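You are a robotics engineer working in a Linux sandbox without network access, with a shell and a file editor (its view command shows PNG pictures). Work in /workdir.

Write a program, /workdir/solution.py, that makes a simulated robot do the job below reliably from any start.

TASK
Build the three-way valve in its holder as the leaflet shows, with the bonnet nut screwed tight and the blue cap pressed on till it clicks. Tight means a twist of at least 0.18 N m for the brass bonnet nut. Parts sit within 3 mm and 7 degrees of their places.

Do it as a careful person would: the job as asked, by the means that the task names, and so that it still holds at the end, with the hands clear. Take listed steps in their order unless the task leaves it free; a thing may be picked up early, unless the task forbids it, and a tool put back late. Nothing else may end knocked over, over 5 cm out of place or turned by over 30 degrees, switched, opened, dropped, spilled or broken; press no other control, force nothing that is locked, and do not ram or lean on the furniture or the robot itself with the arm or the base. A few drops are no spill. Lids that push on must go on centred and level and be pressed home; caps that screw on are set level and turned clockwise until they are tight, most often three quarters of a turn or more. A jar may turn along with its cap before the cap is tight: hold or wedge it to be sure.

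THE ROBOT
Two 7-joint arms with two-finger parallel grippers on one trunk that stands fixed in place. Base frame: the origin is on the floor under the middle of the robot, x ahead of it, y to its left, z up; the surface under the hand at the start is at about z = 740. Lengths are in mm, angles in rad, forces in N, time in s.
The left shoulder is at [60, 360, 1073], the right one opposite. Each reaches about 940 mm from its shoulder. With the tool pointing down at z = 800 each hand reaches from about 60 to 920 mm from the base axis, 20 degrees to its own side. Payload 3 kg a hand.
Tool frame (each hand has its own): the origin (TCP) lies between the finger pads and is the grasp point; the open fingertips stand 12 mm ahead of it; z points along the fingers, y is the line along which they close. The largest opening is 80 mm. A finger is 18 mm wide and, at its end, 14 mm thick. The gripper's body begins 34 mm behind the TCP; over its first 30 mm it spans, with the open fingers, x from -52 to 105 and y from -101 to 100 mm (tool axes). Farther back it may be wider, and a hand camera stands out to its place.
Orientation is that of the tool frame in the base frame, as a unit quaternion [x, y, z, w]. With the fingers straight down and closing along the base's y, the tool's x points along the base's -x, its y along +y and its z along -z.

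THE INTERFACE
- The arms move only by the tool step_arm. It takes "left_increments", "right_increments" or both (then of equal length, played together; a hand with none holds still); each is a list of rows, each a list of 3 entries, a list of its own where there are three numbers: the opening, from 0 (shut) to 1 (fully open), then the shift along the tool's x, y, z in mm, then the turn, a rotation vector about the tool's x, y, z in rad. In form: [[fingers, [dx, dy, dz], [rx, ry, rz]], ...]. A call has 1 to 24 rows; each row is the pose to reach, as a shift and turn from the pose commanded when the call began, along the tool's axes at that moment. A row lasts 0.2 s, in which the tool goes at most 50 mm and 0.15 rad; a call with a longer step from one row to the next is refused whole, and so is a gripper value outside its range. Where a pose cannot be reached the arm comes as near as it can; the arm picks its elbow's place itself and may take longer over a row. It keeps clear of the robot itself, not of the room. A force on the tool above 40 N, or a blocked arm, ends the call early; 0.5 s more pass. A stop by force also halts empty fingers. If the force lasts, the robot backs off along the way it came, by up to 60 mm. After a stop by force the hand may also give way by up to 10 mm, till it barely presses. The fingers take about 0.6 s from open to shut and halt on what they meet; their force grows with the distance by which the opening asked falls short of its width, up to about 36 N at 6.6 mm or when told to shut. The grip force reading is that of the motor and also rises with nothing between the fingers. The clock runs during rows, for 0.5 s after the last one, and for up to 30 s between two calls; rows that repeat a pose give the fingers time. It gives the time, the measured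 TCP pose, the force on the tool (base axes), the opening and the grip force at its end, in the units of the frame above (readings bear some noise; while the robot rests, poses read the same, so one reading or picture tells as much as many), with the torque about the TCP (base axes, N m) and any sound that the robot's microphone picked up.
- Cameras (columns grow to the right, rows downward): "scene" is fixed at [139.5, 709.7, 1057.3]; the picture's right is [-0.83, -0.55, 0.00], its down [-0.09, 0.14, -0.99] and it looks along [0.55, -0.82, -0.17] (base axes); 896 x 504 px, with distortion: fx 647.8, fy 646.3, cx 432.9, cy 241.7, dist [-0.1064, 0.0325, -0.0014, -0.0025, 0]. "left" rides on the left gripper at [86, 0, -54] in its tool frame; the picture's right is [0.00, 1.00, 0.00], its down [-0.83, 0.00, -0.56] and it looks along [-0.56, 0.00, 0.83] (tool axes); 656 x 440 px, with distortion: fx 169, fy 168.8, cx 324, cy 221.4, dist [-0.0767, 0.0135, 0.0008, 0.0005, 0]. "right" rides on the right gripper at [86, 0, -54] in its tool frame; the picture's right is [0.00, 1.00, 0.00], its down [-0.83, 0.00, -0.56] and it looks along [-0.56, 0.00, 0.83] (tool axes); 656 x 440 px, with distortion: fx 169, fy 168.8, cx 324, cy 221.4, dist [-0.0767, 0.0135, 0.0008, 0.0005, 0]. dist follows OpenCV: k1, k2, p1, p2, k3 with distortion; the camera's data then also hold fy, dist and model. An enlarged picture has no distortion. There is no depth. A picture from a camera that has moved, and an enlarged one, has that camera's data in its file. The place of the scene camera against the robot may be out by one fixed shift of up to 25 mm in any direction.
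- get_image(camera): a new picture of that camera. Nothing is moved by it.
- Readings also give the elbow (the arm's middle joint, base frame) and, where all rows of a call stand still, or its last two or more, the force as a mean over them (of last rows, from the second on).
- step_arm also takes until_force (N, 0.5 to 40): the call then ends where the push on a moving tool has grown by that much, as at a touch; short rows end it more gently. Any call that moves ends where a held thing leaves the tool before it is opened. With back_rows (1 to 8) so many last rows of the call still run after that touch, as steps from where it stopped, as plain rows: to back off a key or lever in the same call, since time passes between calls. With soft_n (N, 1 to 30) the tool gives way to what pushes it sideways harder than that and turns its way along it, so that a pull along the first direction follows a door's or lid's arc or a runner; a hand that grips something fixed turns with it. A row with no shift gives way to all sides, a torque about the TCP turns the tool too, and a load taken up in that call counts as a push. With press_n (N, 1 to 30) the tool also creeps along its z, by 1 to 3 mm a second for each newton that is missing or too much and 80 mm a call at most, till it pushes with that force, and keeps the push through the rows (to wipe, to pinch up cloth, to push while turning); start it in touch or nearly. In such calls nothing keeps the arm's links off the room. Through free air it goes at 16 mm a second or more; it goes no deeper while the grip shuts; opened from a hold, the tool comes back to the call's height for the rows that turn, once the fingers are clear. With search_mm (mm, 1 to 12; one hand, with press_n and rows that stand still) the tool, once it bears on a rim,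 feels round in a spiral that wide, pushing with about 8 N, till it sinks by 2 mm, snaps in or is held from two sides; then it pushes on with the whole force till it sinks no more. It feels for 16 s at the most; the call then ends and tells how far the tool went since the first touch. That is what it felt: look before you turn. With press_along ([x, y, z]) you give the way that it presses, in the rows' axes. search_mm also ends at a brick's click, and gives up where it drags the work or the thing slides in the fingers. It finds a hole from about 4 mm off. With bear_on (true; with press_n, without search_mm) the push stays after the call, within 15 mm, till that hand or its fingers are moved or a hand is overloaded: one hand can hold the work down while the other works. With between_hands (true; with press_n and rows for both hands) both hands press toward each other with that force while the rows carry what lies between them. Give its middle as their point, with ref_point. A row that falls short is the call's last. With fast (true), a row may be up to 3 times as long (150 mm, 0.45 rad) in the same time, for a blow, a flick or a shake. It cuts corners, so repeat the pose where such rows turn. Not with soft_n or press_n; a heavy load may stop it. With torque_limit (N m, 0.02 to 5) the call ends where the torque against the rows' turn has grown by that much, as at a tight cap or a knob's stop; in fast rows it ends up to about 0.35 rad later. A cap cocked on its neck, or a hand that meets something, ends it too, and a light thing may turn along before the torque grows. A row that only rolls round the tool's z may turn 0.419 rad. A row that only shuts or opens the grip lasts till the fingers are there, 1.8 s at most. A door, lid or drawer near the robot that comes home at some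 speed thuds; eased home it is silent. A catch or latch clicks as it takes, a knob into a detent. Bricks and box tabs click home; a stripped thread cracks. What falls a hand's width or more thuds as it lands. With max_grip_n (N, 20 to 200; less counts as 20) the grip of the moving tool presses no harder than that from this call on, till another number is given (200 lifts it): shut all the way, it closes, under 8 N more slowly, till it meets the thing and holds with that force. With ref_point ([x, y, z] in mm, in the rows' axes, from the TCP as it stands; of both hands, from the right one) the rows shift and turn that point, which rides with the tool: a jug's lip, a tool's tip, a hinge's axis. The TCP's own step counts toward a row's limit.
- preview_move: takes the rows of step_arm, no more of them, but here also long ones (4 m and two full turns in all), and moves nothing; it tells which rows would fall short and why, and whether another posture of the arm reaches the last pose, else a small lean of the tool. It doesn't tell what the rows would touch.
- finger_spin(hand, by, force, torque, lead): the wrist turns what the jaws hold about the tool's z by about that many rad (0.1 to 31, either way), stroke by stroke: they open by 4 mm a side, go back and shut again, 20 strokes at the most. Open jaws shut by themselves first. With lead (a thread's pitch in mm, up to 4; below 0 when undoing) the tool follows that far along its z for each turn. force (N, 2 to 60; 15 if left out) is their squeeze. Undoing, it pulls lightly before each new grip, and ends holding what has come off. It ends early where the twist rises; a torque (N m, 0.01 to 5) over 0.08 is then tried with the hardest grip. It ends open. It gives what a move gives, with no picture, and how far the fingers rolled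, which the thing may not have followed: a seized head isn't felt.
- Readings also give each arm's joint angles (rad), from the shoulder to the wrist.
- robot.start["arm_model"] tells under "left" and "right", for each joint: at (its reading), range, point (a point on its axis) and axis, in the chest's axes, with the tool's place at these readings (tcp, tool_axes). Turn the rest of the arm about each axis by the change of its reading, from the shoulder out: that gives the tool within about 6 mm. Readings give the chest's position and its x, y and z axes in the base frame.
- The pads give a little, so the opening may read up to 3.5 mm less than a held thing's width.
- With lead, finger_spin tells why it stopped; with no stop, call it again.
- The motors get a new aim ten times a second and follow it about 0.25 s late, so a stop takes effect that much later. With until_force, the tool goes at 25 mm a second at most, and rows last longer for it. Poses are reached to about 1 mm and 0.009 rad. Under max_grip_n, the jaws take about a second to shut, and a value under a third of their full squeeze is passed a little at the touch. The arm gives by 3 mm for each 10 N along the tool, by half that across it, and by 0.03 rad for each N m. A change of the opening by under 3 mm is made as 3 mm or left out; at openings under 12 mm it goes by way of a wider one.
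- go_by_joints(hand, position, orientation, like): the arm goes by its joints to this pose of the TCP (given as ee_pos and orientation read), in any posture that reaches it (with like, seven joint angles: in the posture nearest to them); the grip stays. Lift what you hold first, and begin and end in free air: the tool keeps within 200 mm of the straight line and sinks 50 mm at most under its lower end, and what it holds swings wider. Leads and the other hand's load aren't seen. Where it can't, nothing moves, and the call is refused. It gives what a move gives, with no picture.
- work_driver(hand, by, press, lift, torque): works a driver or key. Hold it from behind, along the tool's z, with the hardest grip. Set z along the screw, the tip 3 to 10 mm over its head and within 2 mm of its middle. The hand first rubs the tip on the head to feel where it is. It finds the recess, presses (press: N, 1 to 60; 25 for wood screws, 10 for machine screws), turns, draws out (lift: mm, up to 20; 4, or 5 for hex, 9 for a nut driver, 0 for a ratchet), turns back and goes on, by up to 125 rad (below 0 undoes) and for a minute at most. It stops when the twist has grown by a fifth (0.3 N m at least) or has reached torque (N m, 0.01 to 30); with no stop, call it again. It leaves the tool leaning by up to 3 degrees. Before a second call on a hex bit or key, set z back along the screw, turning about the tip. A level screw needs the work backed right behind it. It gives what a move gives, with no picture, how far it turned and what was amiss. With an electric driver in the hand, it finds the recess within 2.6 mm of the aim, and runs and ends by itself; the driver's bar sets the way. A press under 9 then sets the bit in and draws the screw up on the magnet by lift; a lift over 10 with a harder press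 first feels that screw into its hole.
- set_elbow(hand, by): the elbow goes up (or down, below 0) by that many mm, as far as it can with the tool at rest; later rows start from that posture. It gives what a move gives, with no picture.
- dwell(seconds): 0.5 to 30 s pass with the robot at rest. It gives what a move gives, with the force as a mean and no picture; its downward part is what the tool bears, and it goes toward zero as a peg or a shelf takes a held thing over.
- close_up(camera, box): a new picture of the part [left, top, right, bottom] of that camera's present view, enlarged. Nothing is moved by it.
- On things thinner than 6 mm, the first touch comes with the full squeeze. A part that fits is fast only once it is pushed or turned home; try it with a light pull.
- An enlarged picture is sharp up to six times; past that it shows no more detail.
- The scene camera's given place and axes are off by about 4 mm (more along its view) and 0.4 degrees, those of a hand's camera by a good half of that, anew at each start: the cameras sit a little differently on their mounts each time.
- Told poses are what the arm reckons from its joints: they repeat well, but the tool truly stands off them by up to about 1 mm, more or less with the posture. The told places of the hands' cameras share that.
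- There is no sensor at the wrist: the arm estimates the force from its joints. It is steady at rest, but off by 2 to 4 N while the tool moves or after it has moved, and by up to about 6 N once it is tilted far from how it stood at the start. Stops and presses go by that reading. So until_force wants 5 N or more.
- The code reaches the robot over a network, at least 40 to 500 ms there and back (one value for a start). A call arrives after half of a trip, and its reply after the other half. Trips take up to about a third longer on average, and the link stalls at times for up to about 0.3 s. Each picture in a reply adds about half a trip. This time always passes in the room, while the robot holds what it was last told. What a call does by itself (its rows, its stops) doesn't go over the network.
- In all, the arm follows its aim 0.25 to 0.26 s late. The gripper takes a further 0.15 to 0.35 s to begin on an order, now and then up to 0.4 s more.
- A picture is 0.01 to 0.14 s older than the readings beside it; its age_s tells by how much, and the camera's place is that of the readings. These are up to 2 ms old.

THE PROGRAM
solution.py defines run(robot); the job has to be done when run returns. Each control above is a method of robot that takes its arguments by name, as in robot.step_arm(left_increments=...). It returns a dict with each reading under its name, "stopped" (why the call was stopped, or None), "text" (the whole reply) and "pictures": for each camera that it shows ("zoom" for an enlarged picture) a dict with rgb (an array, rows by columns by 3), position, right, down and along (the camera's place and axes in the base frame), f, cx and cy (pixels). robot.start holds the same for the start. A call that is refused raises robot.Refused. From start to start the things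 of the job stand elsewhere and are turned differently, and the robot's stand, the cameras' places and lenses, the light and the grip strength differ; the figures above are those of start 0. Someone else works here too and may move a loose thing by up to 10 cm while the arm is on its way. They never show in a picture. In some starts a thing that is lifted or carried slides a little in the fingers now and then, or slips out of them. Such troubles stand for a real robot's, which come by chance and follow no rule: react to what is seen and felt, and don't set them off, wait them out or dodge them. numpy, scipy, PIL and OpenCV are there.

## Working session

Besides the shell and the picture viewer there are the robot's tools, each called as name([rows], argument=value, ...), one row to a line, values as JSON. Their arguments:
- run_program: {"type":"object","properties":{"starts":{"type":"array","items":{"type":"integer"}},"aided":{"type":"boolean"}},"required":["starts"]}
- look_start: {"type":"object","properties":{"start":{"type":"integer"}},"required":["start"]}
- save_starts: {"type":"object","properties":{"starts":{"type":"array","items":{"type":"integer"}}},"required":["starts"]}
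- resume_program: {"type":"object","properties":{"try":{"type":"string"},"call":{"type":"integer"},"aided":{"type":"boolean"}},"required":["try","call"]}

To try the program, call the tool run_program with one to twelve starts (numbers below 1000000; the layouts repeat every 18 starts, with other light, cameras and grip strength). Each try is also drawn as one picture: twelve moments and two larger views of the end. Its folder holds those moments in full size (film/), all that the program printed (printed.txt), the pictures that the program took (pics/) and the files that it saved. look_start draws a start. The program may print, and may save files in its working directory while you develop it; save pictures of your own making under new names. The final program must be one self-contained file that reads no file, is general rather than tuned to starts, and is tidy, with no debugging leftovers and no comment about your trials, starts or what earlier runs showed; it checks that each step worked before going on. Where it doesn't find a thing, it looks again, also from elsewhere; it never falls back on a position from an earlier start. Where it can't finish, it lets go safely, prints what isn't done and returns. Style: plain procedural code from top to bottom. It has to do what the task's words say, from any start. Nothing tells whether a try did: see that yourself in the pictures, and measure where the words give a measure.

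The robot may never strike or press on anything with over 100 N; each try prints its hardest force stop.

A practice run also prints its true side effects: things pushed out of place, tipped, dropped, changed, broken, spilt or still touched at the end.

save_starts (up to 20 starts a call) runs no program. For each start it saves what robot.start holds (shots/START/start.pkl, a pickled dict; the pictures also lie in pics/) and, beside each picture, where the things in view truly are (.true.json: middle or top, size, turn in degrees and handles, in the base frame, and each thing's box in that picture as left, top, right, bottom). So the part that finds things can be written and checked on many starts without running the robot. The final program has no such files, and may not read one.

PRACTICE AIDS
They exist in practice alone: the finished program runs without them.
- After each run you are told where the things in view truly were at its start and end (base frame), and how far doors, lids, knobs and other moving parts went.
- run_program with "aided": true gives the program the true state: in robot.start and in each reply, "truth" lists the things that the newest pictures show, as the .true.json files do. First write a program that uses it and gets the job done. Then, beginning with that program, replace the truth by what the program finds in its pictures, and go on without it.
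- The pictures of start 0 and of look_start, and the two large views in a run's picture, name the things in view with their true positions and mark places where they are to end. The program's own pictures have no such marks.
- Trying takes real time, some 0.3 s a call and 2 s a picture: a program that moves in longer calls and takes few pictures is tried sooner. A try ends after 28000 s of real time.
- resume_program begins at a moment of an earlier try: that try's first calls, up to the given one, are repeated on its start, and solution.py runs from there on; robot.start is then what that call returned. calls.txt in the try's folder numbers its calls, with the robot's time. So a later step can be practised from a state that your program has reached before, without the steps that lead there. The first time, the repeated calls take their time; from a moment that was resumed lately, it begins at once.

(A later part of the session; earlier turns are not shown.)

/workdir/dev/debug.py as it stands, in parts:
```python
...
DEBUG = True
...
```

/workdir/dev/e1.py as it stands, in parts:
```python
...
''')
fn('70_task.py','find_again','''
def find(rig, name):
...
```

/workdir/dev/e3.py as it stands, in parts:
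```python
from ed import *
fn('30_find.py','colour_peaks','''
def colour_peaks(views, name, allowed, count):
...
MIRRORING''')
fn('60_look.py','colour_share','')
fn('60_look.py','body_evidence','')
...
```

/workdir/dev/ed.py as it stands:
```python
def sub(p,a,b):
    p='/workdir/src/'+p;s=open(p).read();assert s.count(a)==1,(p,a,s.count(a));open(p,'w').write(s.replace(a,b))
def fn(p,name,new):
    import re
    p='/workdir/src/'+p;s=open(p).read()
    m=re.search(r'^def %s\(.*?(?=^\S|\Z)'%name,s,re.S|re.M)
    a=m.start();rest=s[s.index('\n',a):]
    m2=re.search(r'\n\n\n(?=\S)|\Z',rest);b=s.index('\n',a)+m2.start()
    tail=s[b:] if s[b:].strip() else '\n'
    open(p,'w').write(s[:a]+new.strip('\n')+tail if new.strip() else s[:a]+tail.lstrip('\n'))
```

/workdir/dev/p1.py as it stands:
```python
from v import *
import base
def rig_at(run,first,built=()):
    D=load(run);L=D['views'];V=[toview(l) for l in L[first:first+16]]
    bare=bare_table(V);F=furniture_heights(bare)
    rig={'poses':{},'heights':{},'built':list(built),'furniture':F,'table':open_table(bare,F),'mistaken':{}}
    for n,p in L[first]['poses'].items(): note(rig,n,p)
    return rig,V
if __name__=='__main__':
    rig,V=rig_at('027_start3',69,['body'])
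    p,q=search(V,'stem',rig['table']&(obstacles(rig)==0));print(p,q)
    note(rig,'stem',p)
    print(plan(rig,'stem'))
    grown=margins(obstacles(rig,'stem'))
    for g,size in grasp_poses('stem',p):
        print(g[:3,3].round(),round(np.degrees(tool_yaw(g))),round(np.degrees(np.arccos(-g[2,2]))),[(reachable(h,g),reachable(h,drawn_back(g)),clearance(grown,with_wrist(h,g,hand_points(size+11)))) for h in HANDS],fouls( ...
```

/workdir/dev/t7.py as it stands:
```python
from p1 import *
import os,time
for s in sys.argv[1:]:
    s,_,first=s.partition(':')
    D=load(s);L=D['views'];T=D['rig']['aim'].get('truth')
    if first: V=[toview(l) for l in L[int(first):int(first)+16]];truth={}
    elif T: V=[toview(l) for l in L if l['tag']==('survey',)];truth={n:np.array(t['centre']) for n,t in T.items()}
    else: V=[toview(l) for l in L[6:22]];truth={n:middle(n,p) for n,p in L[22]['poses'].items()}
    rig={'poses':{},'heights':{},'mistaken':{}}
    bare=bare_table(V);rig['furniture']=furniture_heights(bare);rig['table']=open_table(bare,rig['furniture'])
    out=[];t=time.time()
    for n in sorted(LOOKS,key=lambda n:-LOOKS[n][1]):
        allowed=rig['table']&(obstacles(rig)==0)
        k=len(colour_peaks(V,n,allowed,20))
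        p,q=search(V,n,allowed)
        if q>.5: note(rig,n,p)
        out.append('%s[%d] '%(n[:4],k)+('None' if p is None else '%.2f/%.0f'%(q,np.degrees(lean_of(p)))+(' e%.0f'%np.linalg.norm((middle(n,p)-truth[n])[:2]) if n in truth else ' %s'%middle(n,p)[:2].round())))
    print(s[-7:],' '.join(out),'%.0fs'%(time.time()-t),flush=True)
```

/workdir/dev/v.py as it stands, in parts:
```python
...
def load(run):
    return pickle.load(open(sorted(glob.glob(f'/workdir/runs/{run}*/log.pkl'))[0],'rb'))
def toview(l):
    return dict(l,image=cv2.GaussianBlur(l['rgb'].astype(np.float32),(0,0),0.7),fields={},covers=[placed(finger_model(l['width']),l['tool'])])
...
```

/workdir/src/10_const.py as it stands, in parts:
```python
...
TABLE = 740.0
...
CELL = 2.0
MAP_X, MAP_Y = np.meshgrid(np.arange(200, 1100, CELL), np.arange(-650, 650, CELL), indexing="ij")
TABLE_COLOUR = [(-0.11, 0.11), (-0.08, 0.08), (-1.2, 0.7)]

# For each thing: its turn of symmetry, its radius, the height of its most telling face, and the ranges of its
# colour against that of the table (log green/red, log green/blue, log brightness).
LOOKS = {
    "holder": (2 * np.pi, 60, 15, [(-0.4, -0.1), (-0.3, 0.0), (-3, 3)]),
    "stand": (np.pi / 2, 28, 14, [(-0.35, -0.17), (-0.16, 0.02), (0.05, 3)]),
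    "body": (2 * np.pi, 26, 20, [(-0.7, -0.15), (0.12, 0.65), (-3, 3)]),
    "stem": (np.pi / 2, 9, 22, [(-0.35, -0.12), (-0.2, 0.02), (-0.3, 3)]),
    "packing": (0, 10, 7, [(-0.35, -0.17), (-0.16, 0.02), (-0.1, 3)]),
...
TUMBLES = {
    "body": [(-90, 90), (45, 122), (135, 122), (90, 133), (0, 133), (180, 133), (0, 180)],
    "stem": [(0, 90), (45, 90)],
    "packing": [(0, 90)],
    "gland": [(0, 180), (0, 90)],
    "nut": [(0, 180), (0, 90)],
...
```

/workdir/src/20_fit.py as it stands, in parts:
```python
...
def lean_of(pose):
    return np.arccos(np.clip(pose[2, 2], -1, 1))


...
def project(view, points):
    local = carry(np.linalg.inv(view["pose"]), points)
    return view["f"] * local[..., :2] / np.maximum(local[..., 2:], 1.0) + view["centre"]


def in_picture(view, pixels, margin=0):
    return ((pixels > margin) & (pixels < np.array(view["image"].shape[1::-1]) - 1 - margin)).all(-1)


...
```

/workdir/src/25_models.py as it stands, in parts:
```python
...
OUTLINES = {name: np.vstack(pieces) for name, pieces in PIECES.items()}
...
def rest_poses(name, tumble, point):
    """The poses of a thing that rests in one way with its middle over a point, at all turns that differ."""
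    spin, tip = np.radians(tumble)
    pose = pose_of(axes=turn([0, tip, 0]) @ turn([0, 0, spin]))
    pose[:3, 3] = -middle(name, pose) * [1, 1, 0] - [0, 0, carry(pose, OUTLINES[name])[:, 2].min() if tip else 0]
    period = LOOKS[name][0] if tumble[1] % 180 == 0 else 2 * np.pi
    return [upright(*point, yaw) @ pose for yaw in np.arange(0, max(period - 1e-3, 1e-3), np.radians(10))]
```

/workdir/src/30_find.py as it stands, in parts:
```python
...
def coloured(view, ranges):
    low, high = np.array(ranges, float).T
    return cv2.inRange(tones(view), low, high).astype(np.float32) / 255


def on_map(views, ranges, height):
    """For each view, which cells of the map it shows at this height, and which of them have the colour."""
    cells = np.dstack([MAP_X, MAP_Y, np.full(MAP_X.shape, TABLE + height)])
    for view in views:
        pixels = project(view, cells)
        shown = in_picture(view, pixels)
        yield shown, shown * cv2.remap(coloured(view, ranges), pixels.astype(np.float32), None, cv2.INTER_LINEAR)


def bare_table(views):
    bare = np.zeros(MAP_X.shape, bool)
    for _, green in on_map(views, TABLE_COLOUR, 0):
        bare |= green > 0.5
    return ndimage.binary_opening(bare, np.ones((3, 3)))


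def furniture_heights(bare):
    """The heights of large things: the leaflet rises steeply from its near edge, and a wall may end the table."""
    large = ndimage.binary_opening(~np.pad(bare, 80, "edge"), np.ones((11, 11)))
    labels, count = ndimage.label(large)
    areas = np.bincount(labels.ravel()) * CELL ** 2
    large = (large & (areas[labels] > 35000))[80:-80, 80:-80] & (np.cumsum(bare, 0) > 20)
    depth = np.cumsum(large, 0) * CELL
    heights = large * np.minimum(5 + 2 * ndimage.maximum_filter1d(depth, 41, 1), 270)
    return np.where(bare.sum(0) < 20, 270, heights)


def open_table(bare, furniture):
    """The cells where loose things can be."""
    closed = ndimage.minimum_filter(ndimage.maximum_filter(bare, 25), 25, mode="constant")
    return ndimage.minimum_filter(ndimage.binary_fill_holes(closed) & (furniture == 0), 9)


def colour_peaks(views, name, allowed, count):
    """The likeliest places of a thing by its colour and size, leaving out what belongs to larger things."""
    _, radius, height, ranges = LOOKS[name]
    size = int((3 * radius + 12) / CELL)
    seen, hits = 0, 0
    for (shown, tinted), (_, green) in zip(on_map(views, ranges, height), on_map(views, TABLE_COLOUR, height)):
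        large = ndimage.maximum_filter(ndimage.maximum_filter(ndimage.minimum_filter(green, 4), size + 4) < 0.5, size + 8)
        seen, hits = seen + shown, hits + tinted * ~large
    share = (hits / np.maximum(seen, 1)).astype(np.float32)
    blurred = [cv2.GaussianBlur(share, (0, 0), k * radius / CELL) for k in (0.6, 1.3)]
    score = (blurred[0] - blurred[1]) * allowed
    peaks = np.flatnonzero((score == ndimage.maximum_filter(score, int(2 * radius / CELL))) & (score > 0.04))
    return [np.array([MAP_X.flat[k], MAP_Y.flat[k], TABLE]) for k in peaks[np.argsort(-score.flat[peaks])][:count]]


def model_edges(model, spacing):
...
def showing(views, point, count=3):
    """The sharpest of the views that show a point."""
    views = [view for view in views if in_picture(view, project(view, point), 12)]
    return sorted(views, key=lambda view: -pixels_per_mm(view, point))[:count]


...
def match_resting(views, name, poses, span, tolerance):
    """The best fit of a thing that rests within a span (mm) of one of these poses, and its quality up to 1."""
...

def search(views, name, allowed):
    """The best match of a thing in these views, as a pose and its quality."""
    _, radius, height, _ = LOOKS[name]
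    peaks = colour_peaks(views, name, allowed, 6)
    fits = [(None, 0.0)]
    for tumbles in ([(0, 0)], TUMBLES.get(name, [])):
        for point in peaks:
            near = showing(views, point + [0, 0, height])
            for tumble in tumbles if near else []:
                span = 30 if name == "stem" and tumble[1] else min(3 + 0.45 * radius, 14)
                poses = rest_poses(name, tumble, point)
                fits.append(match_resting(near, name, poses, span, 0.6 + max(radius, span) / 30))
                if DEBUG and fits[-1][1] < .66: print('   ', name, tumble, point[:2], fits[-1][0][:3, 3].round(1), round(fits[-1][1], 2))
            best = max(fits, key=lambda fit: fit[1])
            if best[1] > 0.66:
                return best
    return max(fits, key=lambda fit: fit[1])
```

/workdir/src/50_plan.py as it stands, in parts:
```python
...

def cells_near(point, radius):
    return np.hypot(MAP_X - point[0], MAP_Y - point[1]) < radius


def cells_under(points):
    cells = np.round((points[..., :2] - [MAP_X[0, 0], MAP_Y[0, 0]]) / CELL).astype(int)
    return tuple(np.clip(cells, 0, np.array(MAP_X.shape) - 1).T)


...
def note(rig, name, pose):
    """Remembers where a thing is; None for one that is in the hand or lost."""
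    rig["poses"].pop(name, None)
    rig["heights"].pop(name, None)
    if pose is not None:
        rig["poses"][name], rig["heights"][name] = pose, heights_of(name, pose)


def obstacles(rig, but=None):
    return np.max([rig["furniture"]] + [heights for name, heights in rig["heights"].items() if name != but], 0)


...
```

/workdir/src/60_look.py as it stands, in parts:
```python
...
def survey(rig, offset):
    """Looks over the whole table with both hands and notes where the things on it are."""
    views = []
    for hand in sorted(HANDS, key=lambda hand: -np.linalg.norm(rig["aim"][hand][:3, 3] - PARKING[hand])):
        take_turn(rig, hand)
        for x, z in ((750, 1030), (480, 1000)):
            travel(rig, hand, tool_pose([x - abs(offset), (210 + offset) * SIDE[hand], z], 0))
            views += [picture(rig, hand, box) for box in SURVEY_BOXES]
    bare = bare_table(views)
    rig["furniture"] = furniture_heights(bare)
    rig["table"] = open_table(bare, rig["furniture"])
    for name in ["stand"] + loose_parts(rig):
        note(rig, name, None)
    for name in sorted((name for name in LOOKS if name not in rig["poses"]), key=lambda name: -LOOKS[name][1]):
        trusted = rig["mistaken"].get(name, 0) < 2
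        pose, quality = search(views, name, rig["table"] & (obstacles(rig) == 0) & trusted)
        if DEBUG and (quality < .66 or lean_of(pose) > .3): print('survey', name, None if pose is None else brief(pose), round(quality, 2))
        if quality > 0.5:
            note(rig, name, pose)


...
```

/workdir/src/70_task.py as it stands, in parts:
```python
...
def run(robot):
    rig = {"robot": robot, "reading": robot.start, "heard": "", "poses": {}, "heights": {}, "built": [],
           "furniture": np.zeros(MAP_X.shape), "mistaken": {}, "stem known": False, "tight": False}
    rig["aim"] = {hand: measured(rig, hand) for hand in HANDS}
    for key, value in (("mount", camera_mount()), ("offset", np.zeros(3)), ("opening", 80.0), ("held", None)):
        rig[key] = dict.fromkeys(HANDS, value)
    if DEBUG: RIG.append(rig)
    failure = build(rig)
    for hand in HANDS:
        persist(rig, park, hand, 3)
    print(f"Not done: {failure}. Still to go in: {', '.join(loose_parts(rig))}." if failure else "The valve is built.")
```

View /tmp/a.png

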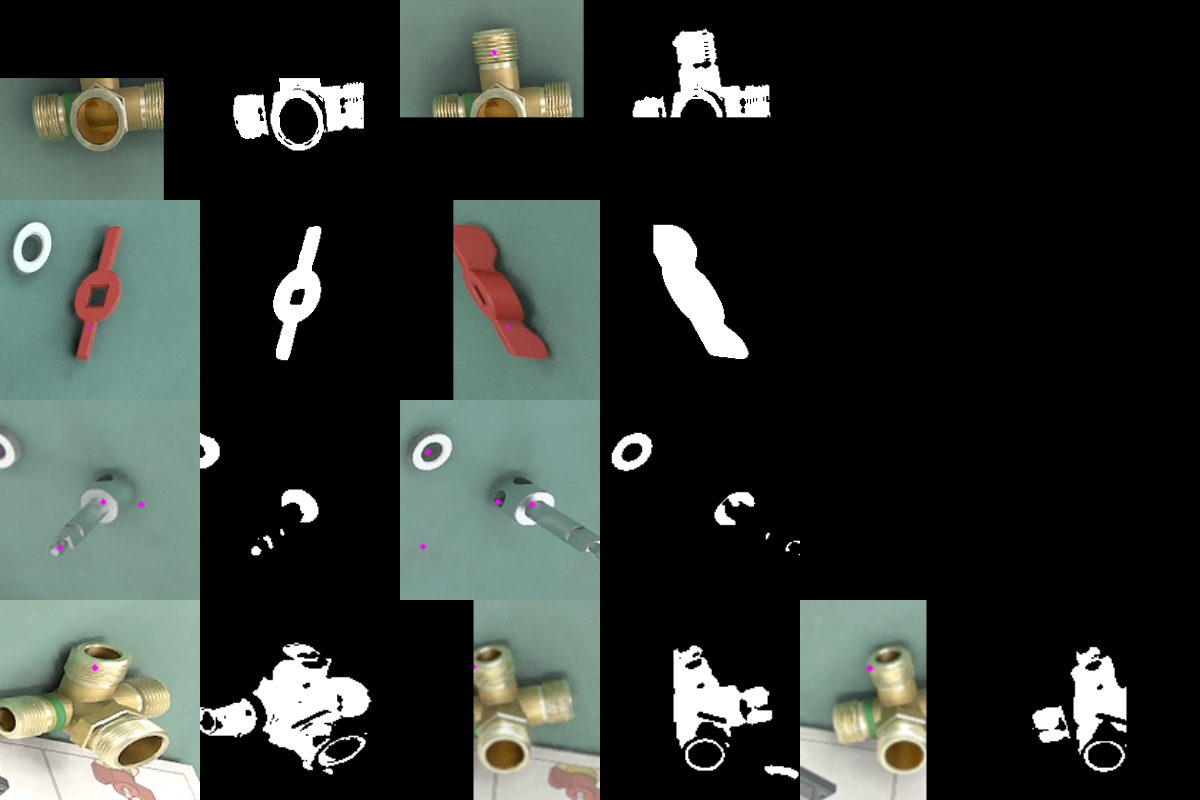

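```bash
cd /workdir/dev; cat > e4.py <<'E'
from ed import *
fn('30_find.py','on_map','''
def on_map(views, ranges, height):
    """For each cell of the map at this height: how many views show it, and in how many it has a colour."""
    cells = np.dstack([MAP_X, MAP_Y, np.full(MAP_X.shape, TABLE + height)])
    counts = np.zeros((2,) + MAP_X.shape, np.float32)
    for view in views:
        pixels = project(view, cells)
        shown = in_picture(view, pixels)
        counts += shown, shown * cv2.remap(coloured(view, ranges), pixels.astype(np.float32), None, cv2.INTER_LINEAR)
    return counts
''')
fn('30_find.py','bare_table','''
def bare_table(views):
    return ndimage.binary_opening(on_map(views, TABLE_COLOUR, 0)[1] > 0.5, np.ones((3, 3)))


def wider_than(cells, size, margin=0):
    """Those of the cells that belong to a patch of at least this size (mm)."""
    count = 2 * int(size / CELL / 2) + 1
    return ndimage.maximum_filter(ndimage.minimum_filter(cells, count, mode="nearest"), count + 2 * int(margin / CELL))
''')
fn('30_find.py','furniture_heights','''
def furniture_heights(bare):
    """The heights of large things: the leaflet rises steeply from its near edge, and a wall may end the table."""
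    large = wider_than(~np.pad(bare, 80, "edge"), 70)
    labels, _ = ndimage.label(large)
    areas = np.bincount(labels.ravel()) * CELL ** 2
    large = (large & (areas[labels] > 35000))[80:-80, 80:-80] & (np.cumsum(bare, 0) > 20)
    depth = np.cumsum(large, 0) * CELL
    heights = large * np.minimum(5 + 2 * ndimage.maximum_filter1d(depth, 41, 1), 270)
    return np.where(bare.sum(0) < 20, 270, heights)
''')
fn('30_find.py','colour_peaks','''
def colour_peaks(views, name, allowed, count):
    """The likeliest places of a thing by its colour and size, each with the middle of its patch of colour."""
    _, radius, height, ranges = LOOKS[name]
    (shown, hits), green = on_map(views, ranges, height), on_map(views, TABLE_COLOUR, height)[1]
    larger = wider_than(ndimage.maximum_filter(green <= 0.7 * shown, 3), 3 * radius + 15, 4)
    share = hits / np.maximum(shown, 1) * ~larger
    blurred = [cv2.GaussianBlur(share, (0, 0), k * radius / CELL) for k in (0.6, 1.3)]
    score = (blurred[0] - blurred[1]) * allowed
    peaks = np.flatnonzero((score == ndimage.maximum_filter(score, int(2 * radius / CELL))) & (score > 0.04))
    cells = np.dstack([MAP_X, MAP_Y, np.full(MAP_X.shape, TABLE)])
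    places = cells.reshape(-1, 3)[peaks[np.argsort(-score.flat[peaks])][:count]]
    length = np.ptp(OUTLINES[name], axis=0).max()
    return [(place, np.average(cells, (0, 1), (share * allowed + 1e-6) * cells_near(place, 0.75 * length))) for place in places]
''')
fn('30_find.py','search','''
def search(views, name, allowed):
    """The best match of a thing in these views, as a pose and its quality. It is looked for upright first."""
    _, radius, height, _ = LOOKS[name]
    peaks = colour_peaks(views, name, allowed, 6)
    fits = [(None, 0.0)]
    for tumbles in ([(0, 0)], TUMBLES.get(name, [])):
        for peak, centre in peaks:
            near = showing(views, peak + [0, 0, height])
            for tumble in tumbles if near else []:
                point = centre if tumble[1] or name == "body" else peak
                span = 18 if name == "stem" and tumble[1] else min(3 + 0.45 * radius, 14)
                poses = rest_poses(name, tumble, point)
                fits.append(match_resting(near, name, poses, span, 0.6 + max(radius, span) / 30))
                if DEBUG and fits[-1][1] < .66: print('   ', name, tumble, point[:2], fits[-1][0][:3, 3].round(1), round(fits[-1][1], 2))
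            if max(quality for _, quality in fits) > 0.66:
                return max(fits, key=lambda fit: fit[1])
    return max(fits, key=lambda fit: fit[1])
''')
s=open('/workdir/src/50_plan.py').read()
a=s.index('def cells_near');b=s.index('def cells_under')
piece=s[a:b];open('/workdir/src/50_plan.py','w').write(s[:a]+s[b:])
sub('30_find.py','def on_map(',piece+'def on_map(')
sub('60_look.py','''    bare = bare_table(views)
    rig["furniture"] = furniture_heights(bare)
    rig["table"] = open_table(bare, rig["furniture"])
''','''    rig["bare"] |= bare_table(views)
    rig["furniture"] = furniture_heights(rig["bare"])
    rig["table"] = open_table(rig["bare"], rig["furniture"])
''')
sub('60_look.py','''sorted((name for name in LOOKS if name not in rig["poses"]), key=lambda name: -LOOKS[name][1])''','''[name for name in LOOKS if name not in rig["poses"]]''')
sub('70_task.py','''           "furniture": np.zeros(MAP_X.shape), "mistaken": {},''','''           "bare": np.zeros(MAP_X.shape, bool), "furniture": np.zeros(MAP_X.shape), "mistaken": {},
          ''')
s=open('/workdir/src/10_const.py').read()
import re
rows={n:re.search(r'    "%s": \([^\n]*\]\),\n'%n,s).group(0) for n in ('packing','gland','nut','dust','handle','cap')}
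s=s.replace(''.join(rows.values()),''.join(rows[n] for n in ('nut','handle','gland','dust','packing','cap')))
s=s.replace("# For each thing: its turn of symmetry, its radius, the height of its most telling face, and the ranges of its\n# colour","# For each thing, the largest first: its turn of symmetry, its radius, the height of its most telling face, and the\n# ranges of its colour").replace(" against that of the table (log"," against that of the table (log")
open('/workdir/src/10_const.py','w').write(s)
E
python3 e4.py; sed -i 's/sorted(LOOKS,key=lambda n:-LOOKS\[n\]\[1\])/LOOKS/' t7.py; sed -n 17,40p ../src/10_const.py
export OMP_NUM_THREADS=1 OPENBLAS_NUM_THREADS=1; (python3 t7.py 025_start11 025_start13 023_start19 023_start21 027_start3:69 023_start20 020_start0 027_start3 > /tmp/o1 2>&1 & python3 t7.py 025_start2 023_start22 023_start24 027_start1 027_start1:33 027_start4:51 023_start23 020_start9  > /tmp/o2 2>&1; wait); cat /tmp/o1 /tmp/o2
```

```text
# The map of the table: its cells' size and middles.
CELL = 2.0
MAP_X, MAP_Y = np.meshgrid(np.arange(200, 1100, CELL), np.arange(-650, 650, CELL), indexing="ij")

TABLE_COLOUR = [(-0.11, 0.11), (-0.08, 0.08), (-1.2, 0.7)]

# For each thing, the largest first: its turn of symmetry, its radius, the height of its most telling face, and the
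# ranges of its colour against that of the table (log green/red, log green/blue, log brightness).
LOOKS = {
    "holder": (2 * np.pi, 60, 15, [(-0.4, -0.1), (-0.3, 0.0), (-3, 3)]),
    "stand": (np.pi / 2, 28, 14, [(-0.35, -0.17), (-0.16, 0.02), (0.05, 3)]),
    "body": (2 * np.pi, 26, 20, [(-0.7, -0.15), (0.12, 0.65), (-3, 3)]),
    "stem": (np.pi / 2, 9, 22, [(-0.35, -0.12), (-0.2, 0.02), (-0.3, 3)]),
    "nut": (np.pi / 3, 18, 18, [(-0.6, -0.18), (-0.15, 0.65), (-3, 3)]),
    "handle": (np.pi, 14, 9, [(-3, -0.65), (-0.3, 0.25), (-3, 3)]),
    "gland": (0, 13, 10, [(-0.32, -0.12), (-0.3, -0.08), (-3, 0.05)]),
    "dust": (0, 12, 7, [(-0.7, -0.25), (0.6, 3), (-3, 3)]),
    "packing": (0, 10, 7, [(-0.35, -0.17), (-0.16, 0.02), (-0.1, 3)]),
    "cap": (0, 9, 9, [(-0.15, 1), (-3, -0.4), (-3, 3)]),
}
MIRRORING = {"stem": 0.7}

HANDS = ("left", "right")
start11 hold[8] 0.81/0 [549. -29.] stan[7] 0.84/0 [600. 251.] body[2] 0.84/0 e6 stem[14] 0.59/90 e3 nut[16] 0.77/0 e3 hand[1] 0.84/89 e1 glan[4] 0.81/0 e1 dust[2] 0.89/0 e1 pack[12] 0.68/0 e1 cap[1] 0.81/89 e2 53s
start13 hold[7] 0.79/0 [598. -31.] stan[4] 0.84/0 [647. 250.] body[2] 0.66/0 e6 stem[10] 0.68/92 e3 nut[10] 0.85/0 e2 hand[1] 0.71/156 e2 glan[2] 0.81/0 e3 dust[1] 0.88/0 e2 pack[6] 0.73/0 e2 cap[1] 0.85/0 e2 37s
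start19 hold[7] 0.85/0 e0 stan[3] 0.89/0 e0 body[2] 0.82/0 e0 stem[8] 0.77/0 e0 nut[10] 0.84/0 e0 hand[1] 0.84/0 e0 glan[3] 0.85/0 e0 dust[2] 0.83/0 e0 pack[5] 0.76/0 e0 cap[1] 0.94/0 e0 33s
start21 hold[3] 0.78/0 e0 stan[4] 0.78/0 e0 body[2] 0.77/0 e1 stem[8] 0.70/0 e0 nut[13] 0.72/0 e0 hand[1] 0.79/0 e0 glan[4] 0.71/0 e0 dust[4] 0.88/0 e0 pack[8] 0.64/90 e56 cap[1] 0.80/0 e0 39s
_start3 hold[2] 0.70/0 [ 650. -129.] stan[4] 0.78/0 [701. 149.] body[2] 0.32/0 [ 781. -151.] stem[9] 0.73/90 [671.  50.] nut[8] 0.69/0 [ 781. -149.] hand[1] 0.71/0 [732. -63.] glan[2] 0.66/0 [613.   1.] dust[3] 0.89/0 [ 596. -353.] pack[9] 0.71/0 [602. 148.] cap[1] 0.75/0 [ 819. -224.] 88s
start20 hold[6] 0.82/0 e0 stan[4] 0.87/0 e0 body[2] 0.77/0 e0 stem[9] 0.75/0 e0 nut[12] 0.94/0 e0 hand[1] 0.93/0 e0 glan[1] 0.85/0 e0 dust[3] 0.81/0 e0 pack[5] 0.74/0 e0 cap[1] 0.97/0 e0 36s
_start0 hold[4] 0.81/0 e0 stan[5] 0.81/0 e0 body[2] 0.78/0 e0 stem[12] 0.69/0 e0 nut[11] 0.70/0 e0 hand[1] 0.50/89 e16 glan[2] 0.81/0 e0 dust[2] 0.78/0 e0 pack[6] 0.65/0 e0 cap[1] 0.81/0 e0 33s
_start3 hold[2] 0.78/0 e0 stan[3] 0.76/0 e0 body[2] 0.72/0 e0 stem[7] 0.67/0 e0 nut[10] 0.71/0 e0 hand[1] 0.72/0 e0 glan[1] 0.68/0 e0 dust[4] 0.89/0 e0 pack[9] 0.71/0 e0 cap[1] 0.78/0 e0 28s
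_start2 hold[5] 0.81/0 [550. -80.] stan[3] 0.95/0 [601. 197.] body[2] 0.79/121 e5 stem[4] 0.74/90 e2 nut[9] 0.88/91 e2 hand[1] 0.69/0 e3 glan[1] 0.75/0 e3 dust[1] 0.77/0 e1 pack[8] 0.51/90 e346 cap[1] 0.87/0 e2 48s
start22 hold[6] 0.91/0 e0 stan[5] 0.83/0 e0 body[3] 0.82/0 e0 stem[10] 0.77/0 e0 nut[10] 0.82/0 e0 hand[1] 0.90/0 e0 glan[2] 0.75/0 e0 dust[3] 0.85/0 e0 pack[5] 0.82/0 e0 cap[1] 0.83/0 e0 28s
start24 hold[3] 0.82/0 e0 stan[4] 0.96/0 e0 body[3] 0.88/0 e0 stem[8] 0.69/0 e0 nut[12] 0.92/0 e0 hand[1] 0.87/0 e0 glan[1] 0.84/0 e0 dust[2] 0.77/0 e0 pack[3] 0.71/0 e0 cap[1] 0.90/0 e0 32s
_start1 hold[6] 0.80/0 e0 stan[3] 0.85/0 e0 body[2] 0.67/0 e1 stem[9] 0.63/0 e0 nut[10] 0.71/0 e0 hand[1] 0.82/0 e0 glan[2] 0.67/0 e0 dust[2] 0.68/0 e0 pack[5] 0.79/0 e0 cap[1] 0.71/0 e0 61s
_start1 hold[6] 0.72/0 [699.  22.] stan[3] 0.87/0 [751. 299.] body[2] 0.69/120 [703. 148.] stem[12] 0.61/0 [771. 118.] nut[12] 0.70/0 [622. -56.] hand[1] 0.79/0 [ 724. -262.] glan[1] 0.68/0 [ 780. -129.] dust[1] 0.68/0 [ 629. -129.] pack[5] 0.80/0 [520. 193.] cap[1] 0.91/0 [639. 310.] 87s
_start4 hold[7] 0.83/0 [650.  19.] stan[6] 0.73/0 [700. 299.] body[3] 0.47/123 [885. 210.] stem[14] 0.76/0 [792. 105.] nut[9] 0.83/0 [564. -92.] hand[1] 0.92/0 [ 585. -262.] glan[2] 0.76/0 [ 759. -113.] dust[3] 0.77/0 [ 805. -227.] pack[8] 0.69/0 [681. 189.] cap[1] 0.81/0 [ 721. -183.] 88s
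start23 hold[2] 0.82/0 e0 stan[4] 0.87/0 e0 body[2] 0.76/0 e0 stem[12] 0.82/0 e0 nut[9] 0.74/0 e0 hand[1] 0.90/0 e0 glan[2] 0.72/0 e0 dust[3] 0.77/0 e0 pack[7] 0.69/0 e0 cap[1] 0.91/0 e0 26s
_start9 hold[3] 0.74/0 e0 stan[4] 0.78/0 e0 body[2] 0.71/0 e2 stem[9] 0.67/0 e0 nut[9] 0.73/0 e0 hand[1] 0.78/0 e0 glan[1] 0.67/0 e0 dust[2] 0.84/0 e0 pack[6] 0.67/0 e0 cap[1] 0.79/0 e0 25s
```

```bash
cd /workdir/dev; cat > e5.py <<'E'
from ed import *
fn('30_find.py','on_map','''
def on_map(views, ranges, height):
    """For each view, which cells of the map it shows at this height, and which of them have the colour."""
    for view in views:
        pixels = project(view, MAP_CELLS + [0, 0, height])
        shown = in_picture(view, pixels)
        yield shown, shown * cv2.remap(coloured(view, ranges), pixels.astype(np.float32), None, cv2.INTER_LINEAR)
''')
fn('30_find.py','bare_table','''
def bare_table(views):
    bare = np.any([green > 0.5 for _, green in on_map(views, TABLE_COLOUR, 0)], 0)
    return ndimage.binary_opening(bare, np.ones((3, 3)))
''')
fn('30_find.py','colour_peaks','''
def colour_peaks(views, name, allowed, count):
    """The likeliest places of a thing by its colour and size, each with the middle of its patch of colour."""
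    _, radius, height, ranges = LOOKS[name]
    seen, hits = 0, 0
    for (shown, tinted), (_, green) in zip(on_map(views, ranges, height), on_map(views, TABLE_COLOUR, height)):
        larger = wider_than(ndimage.maximum_filter(shown & (green < 0.5), 3), 3 * radius + 15, 2)
        seen, hits = seen + (shown & ~larger), hits + tinted * ~larger
    share = (hits / np.maximum(seen, 1)).astype(np.float32)
    blurred = [cv2.GaussianBlur(share, (0, 0), k * radius / CELL) for k in (0.6, 1.3)]
    score = (blurred[0] - blurred[1]) * allowed
    peaks = np.flatnonzero((score == ndimage.maximum_filter(score, int(2 * radius / CELL))) & (score > 0.04))
    places = MAP_CELLS.reshape(-1, 3)[peaks[np.argsort(-score.flat[peaks])][:count]]
    around = 0.75 * np.ptp(OUTLINES[name], axis=0).max()
    return [(place, np.average(MAP_CELLS, (0, 1), share * allowed * cells_near(place, around) + 1e-9))
            for place in places]
''')
sub('10_const.py','''indexing="ij")

TABLE_COLOUR''','''indexing="ij")
MAP_CELLS = np.dstack([MAP_X, MAP_Y, np.full(MAP_X.shape, TABLE)])

TABLE_COLOUR''')
E
python3 e5.py; cat > t9.py <<'E'
from p1 import *
import base
base.DEBUG=True
s,first,n=sys.argv[1:4]
D=load(s);L=D['views'];V=[toview(l) for l in L[int(first):int(first)+16]]
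rig={'poses':{},'heights':{},'mistaken':{}}
bare=bare_table(V);rig['furniture']=furniture_heights(bare);rig['table']=open_table(bare,rig['furniture'])
for m in LOOKS:
    if m==n: break
    note(rig,m,L[int(first)]['poses'].get(m,L[22]['poses'].get(m)))
A=rig['table']&(obstacles(rig)==0)
print([(a[:2],b[:2].round()) for a,b in colour_peaks(V,n,A,6)])
p,q=search(V,n,A);print(p[:3,3],lean_of(p),q)
E
python3 t9.py 023_start21 6 packing;python3 t9.py 020_start0 6 handle; python3 t9.py 027_start4 51 body
```

```text
[(array([720., 178.]), array([718., 180.])), (array([776.,   0.]), array([775.,   0.])), (array([760., 446.]), array([759., 446.])), (array([1056.,   74.]), array([1055.,   75.])), (array([806.,  44.]), array([807.,  44.])), (array([688., 178.]), array([689., 180.]))]
    packing (0, 0) [720. 178.] [719.3 170.1 740. ] 0.26
    packing (0, 0) [776.   0.] [775.   -0.6 740.1] 0.61
    packing (0, 0) [760. 446.] [761.9 439.5 740. ] 0.0
    packing (0, 0) [806.  44.] [806.6  44.4 740. ] 0.37
    packing (0, 0) [688. 178.] [683.1 169.7 740. ] 0.34
    packing (0, 90) [718.054 180.164] [717.  167.7 749.6] 0.48
    packing (0, 90) [775.262   0.422] [774.   -4.6 749.6] 0.64
    packing (0, 90) [759.035 446.038] [754.6 449.5 749.6] 0.0
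    packing (0, 90) [806.966  44.135] [812.6  41.5 749.6] 0.27
    packing (0, 90) [689.399 180.33 ] [692.1 167.7 749.6] 0.37
[773.986  -4.598 749.603] 1.5744536353851373 0.6357614
[(array([ 896., -322.]), array([ 897., -323.]))]
[ 897.086 -323.474  739.997] 0.0 0.9178082
[(array([890., 214.]), array([882., 216.])), (array([564., -92.]), array([563., -91.])), (array([ 798., -226.]), array([ 798., -224.]))]
[902.113 212.23  739.8  ] 1.4901161193847656e-08 0.78284925
```

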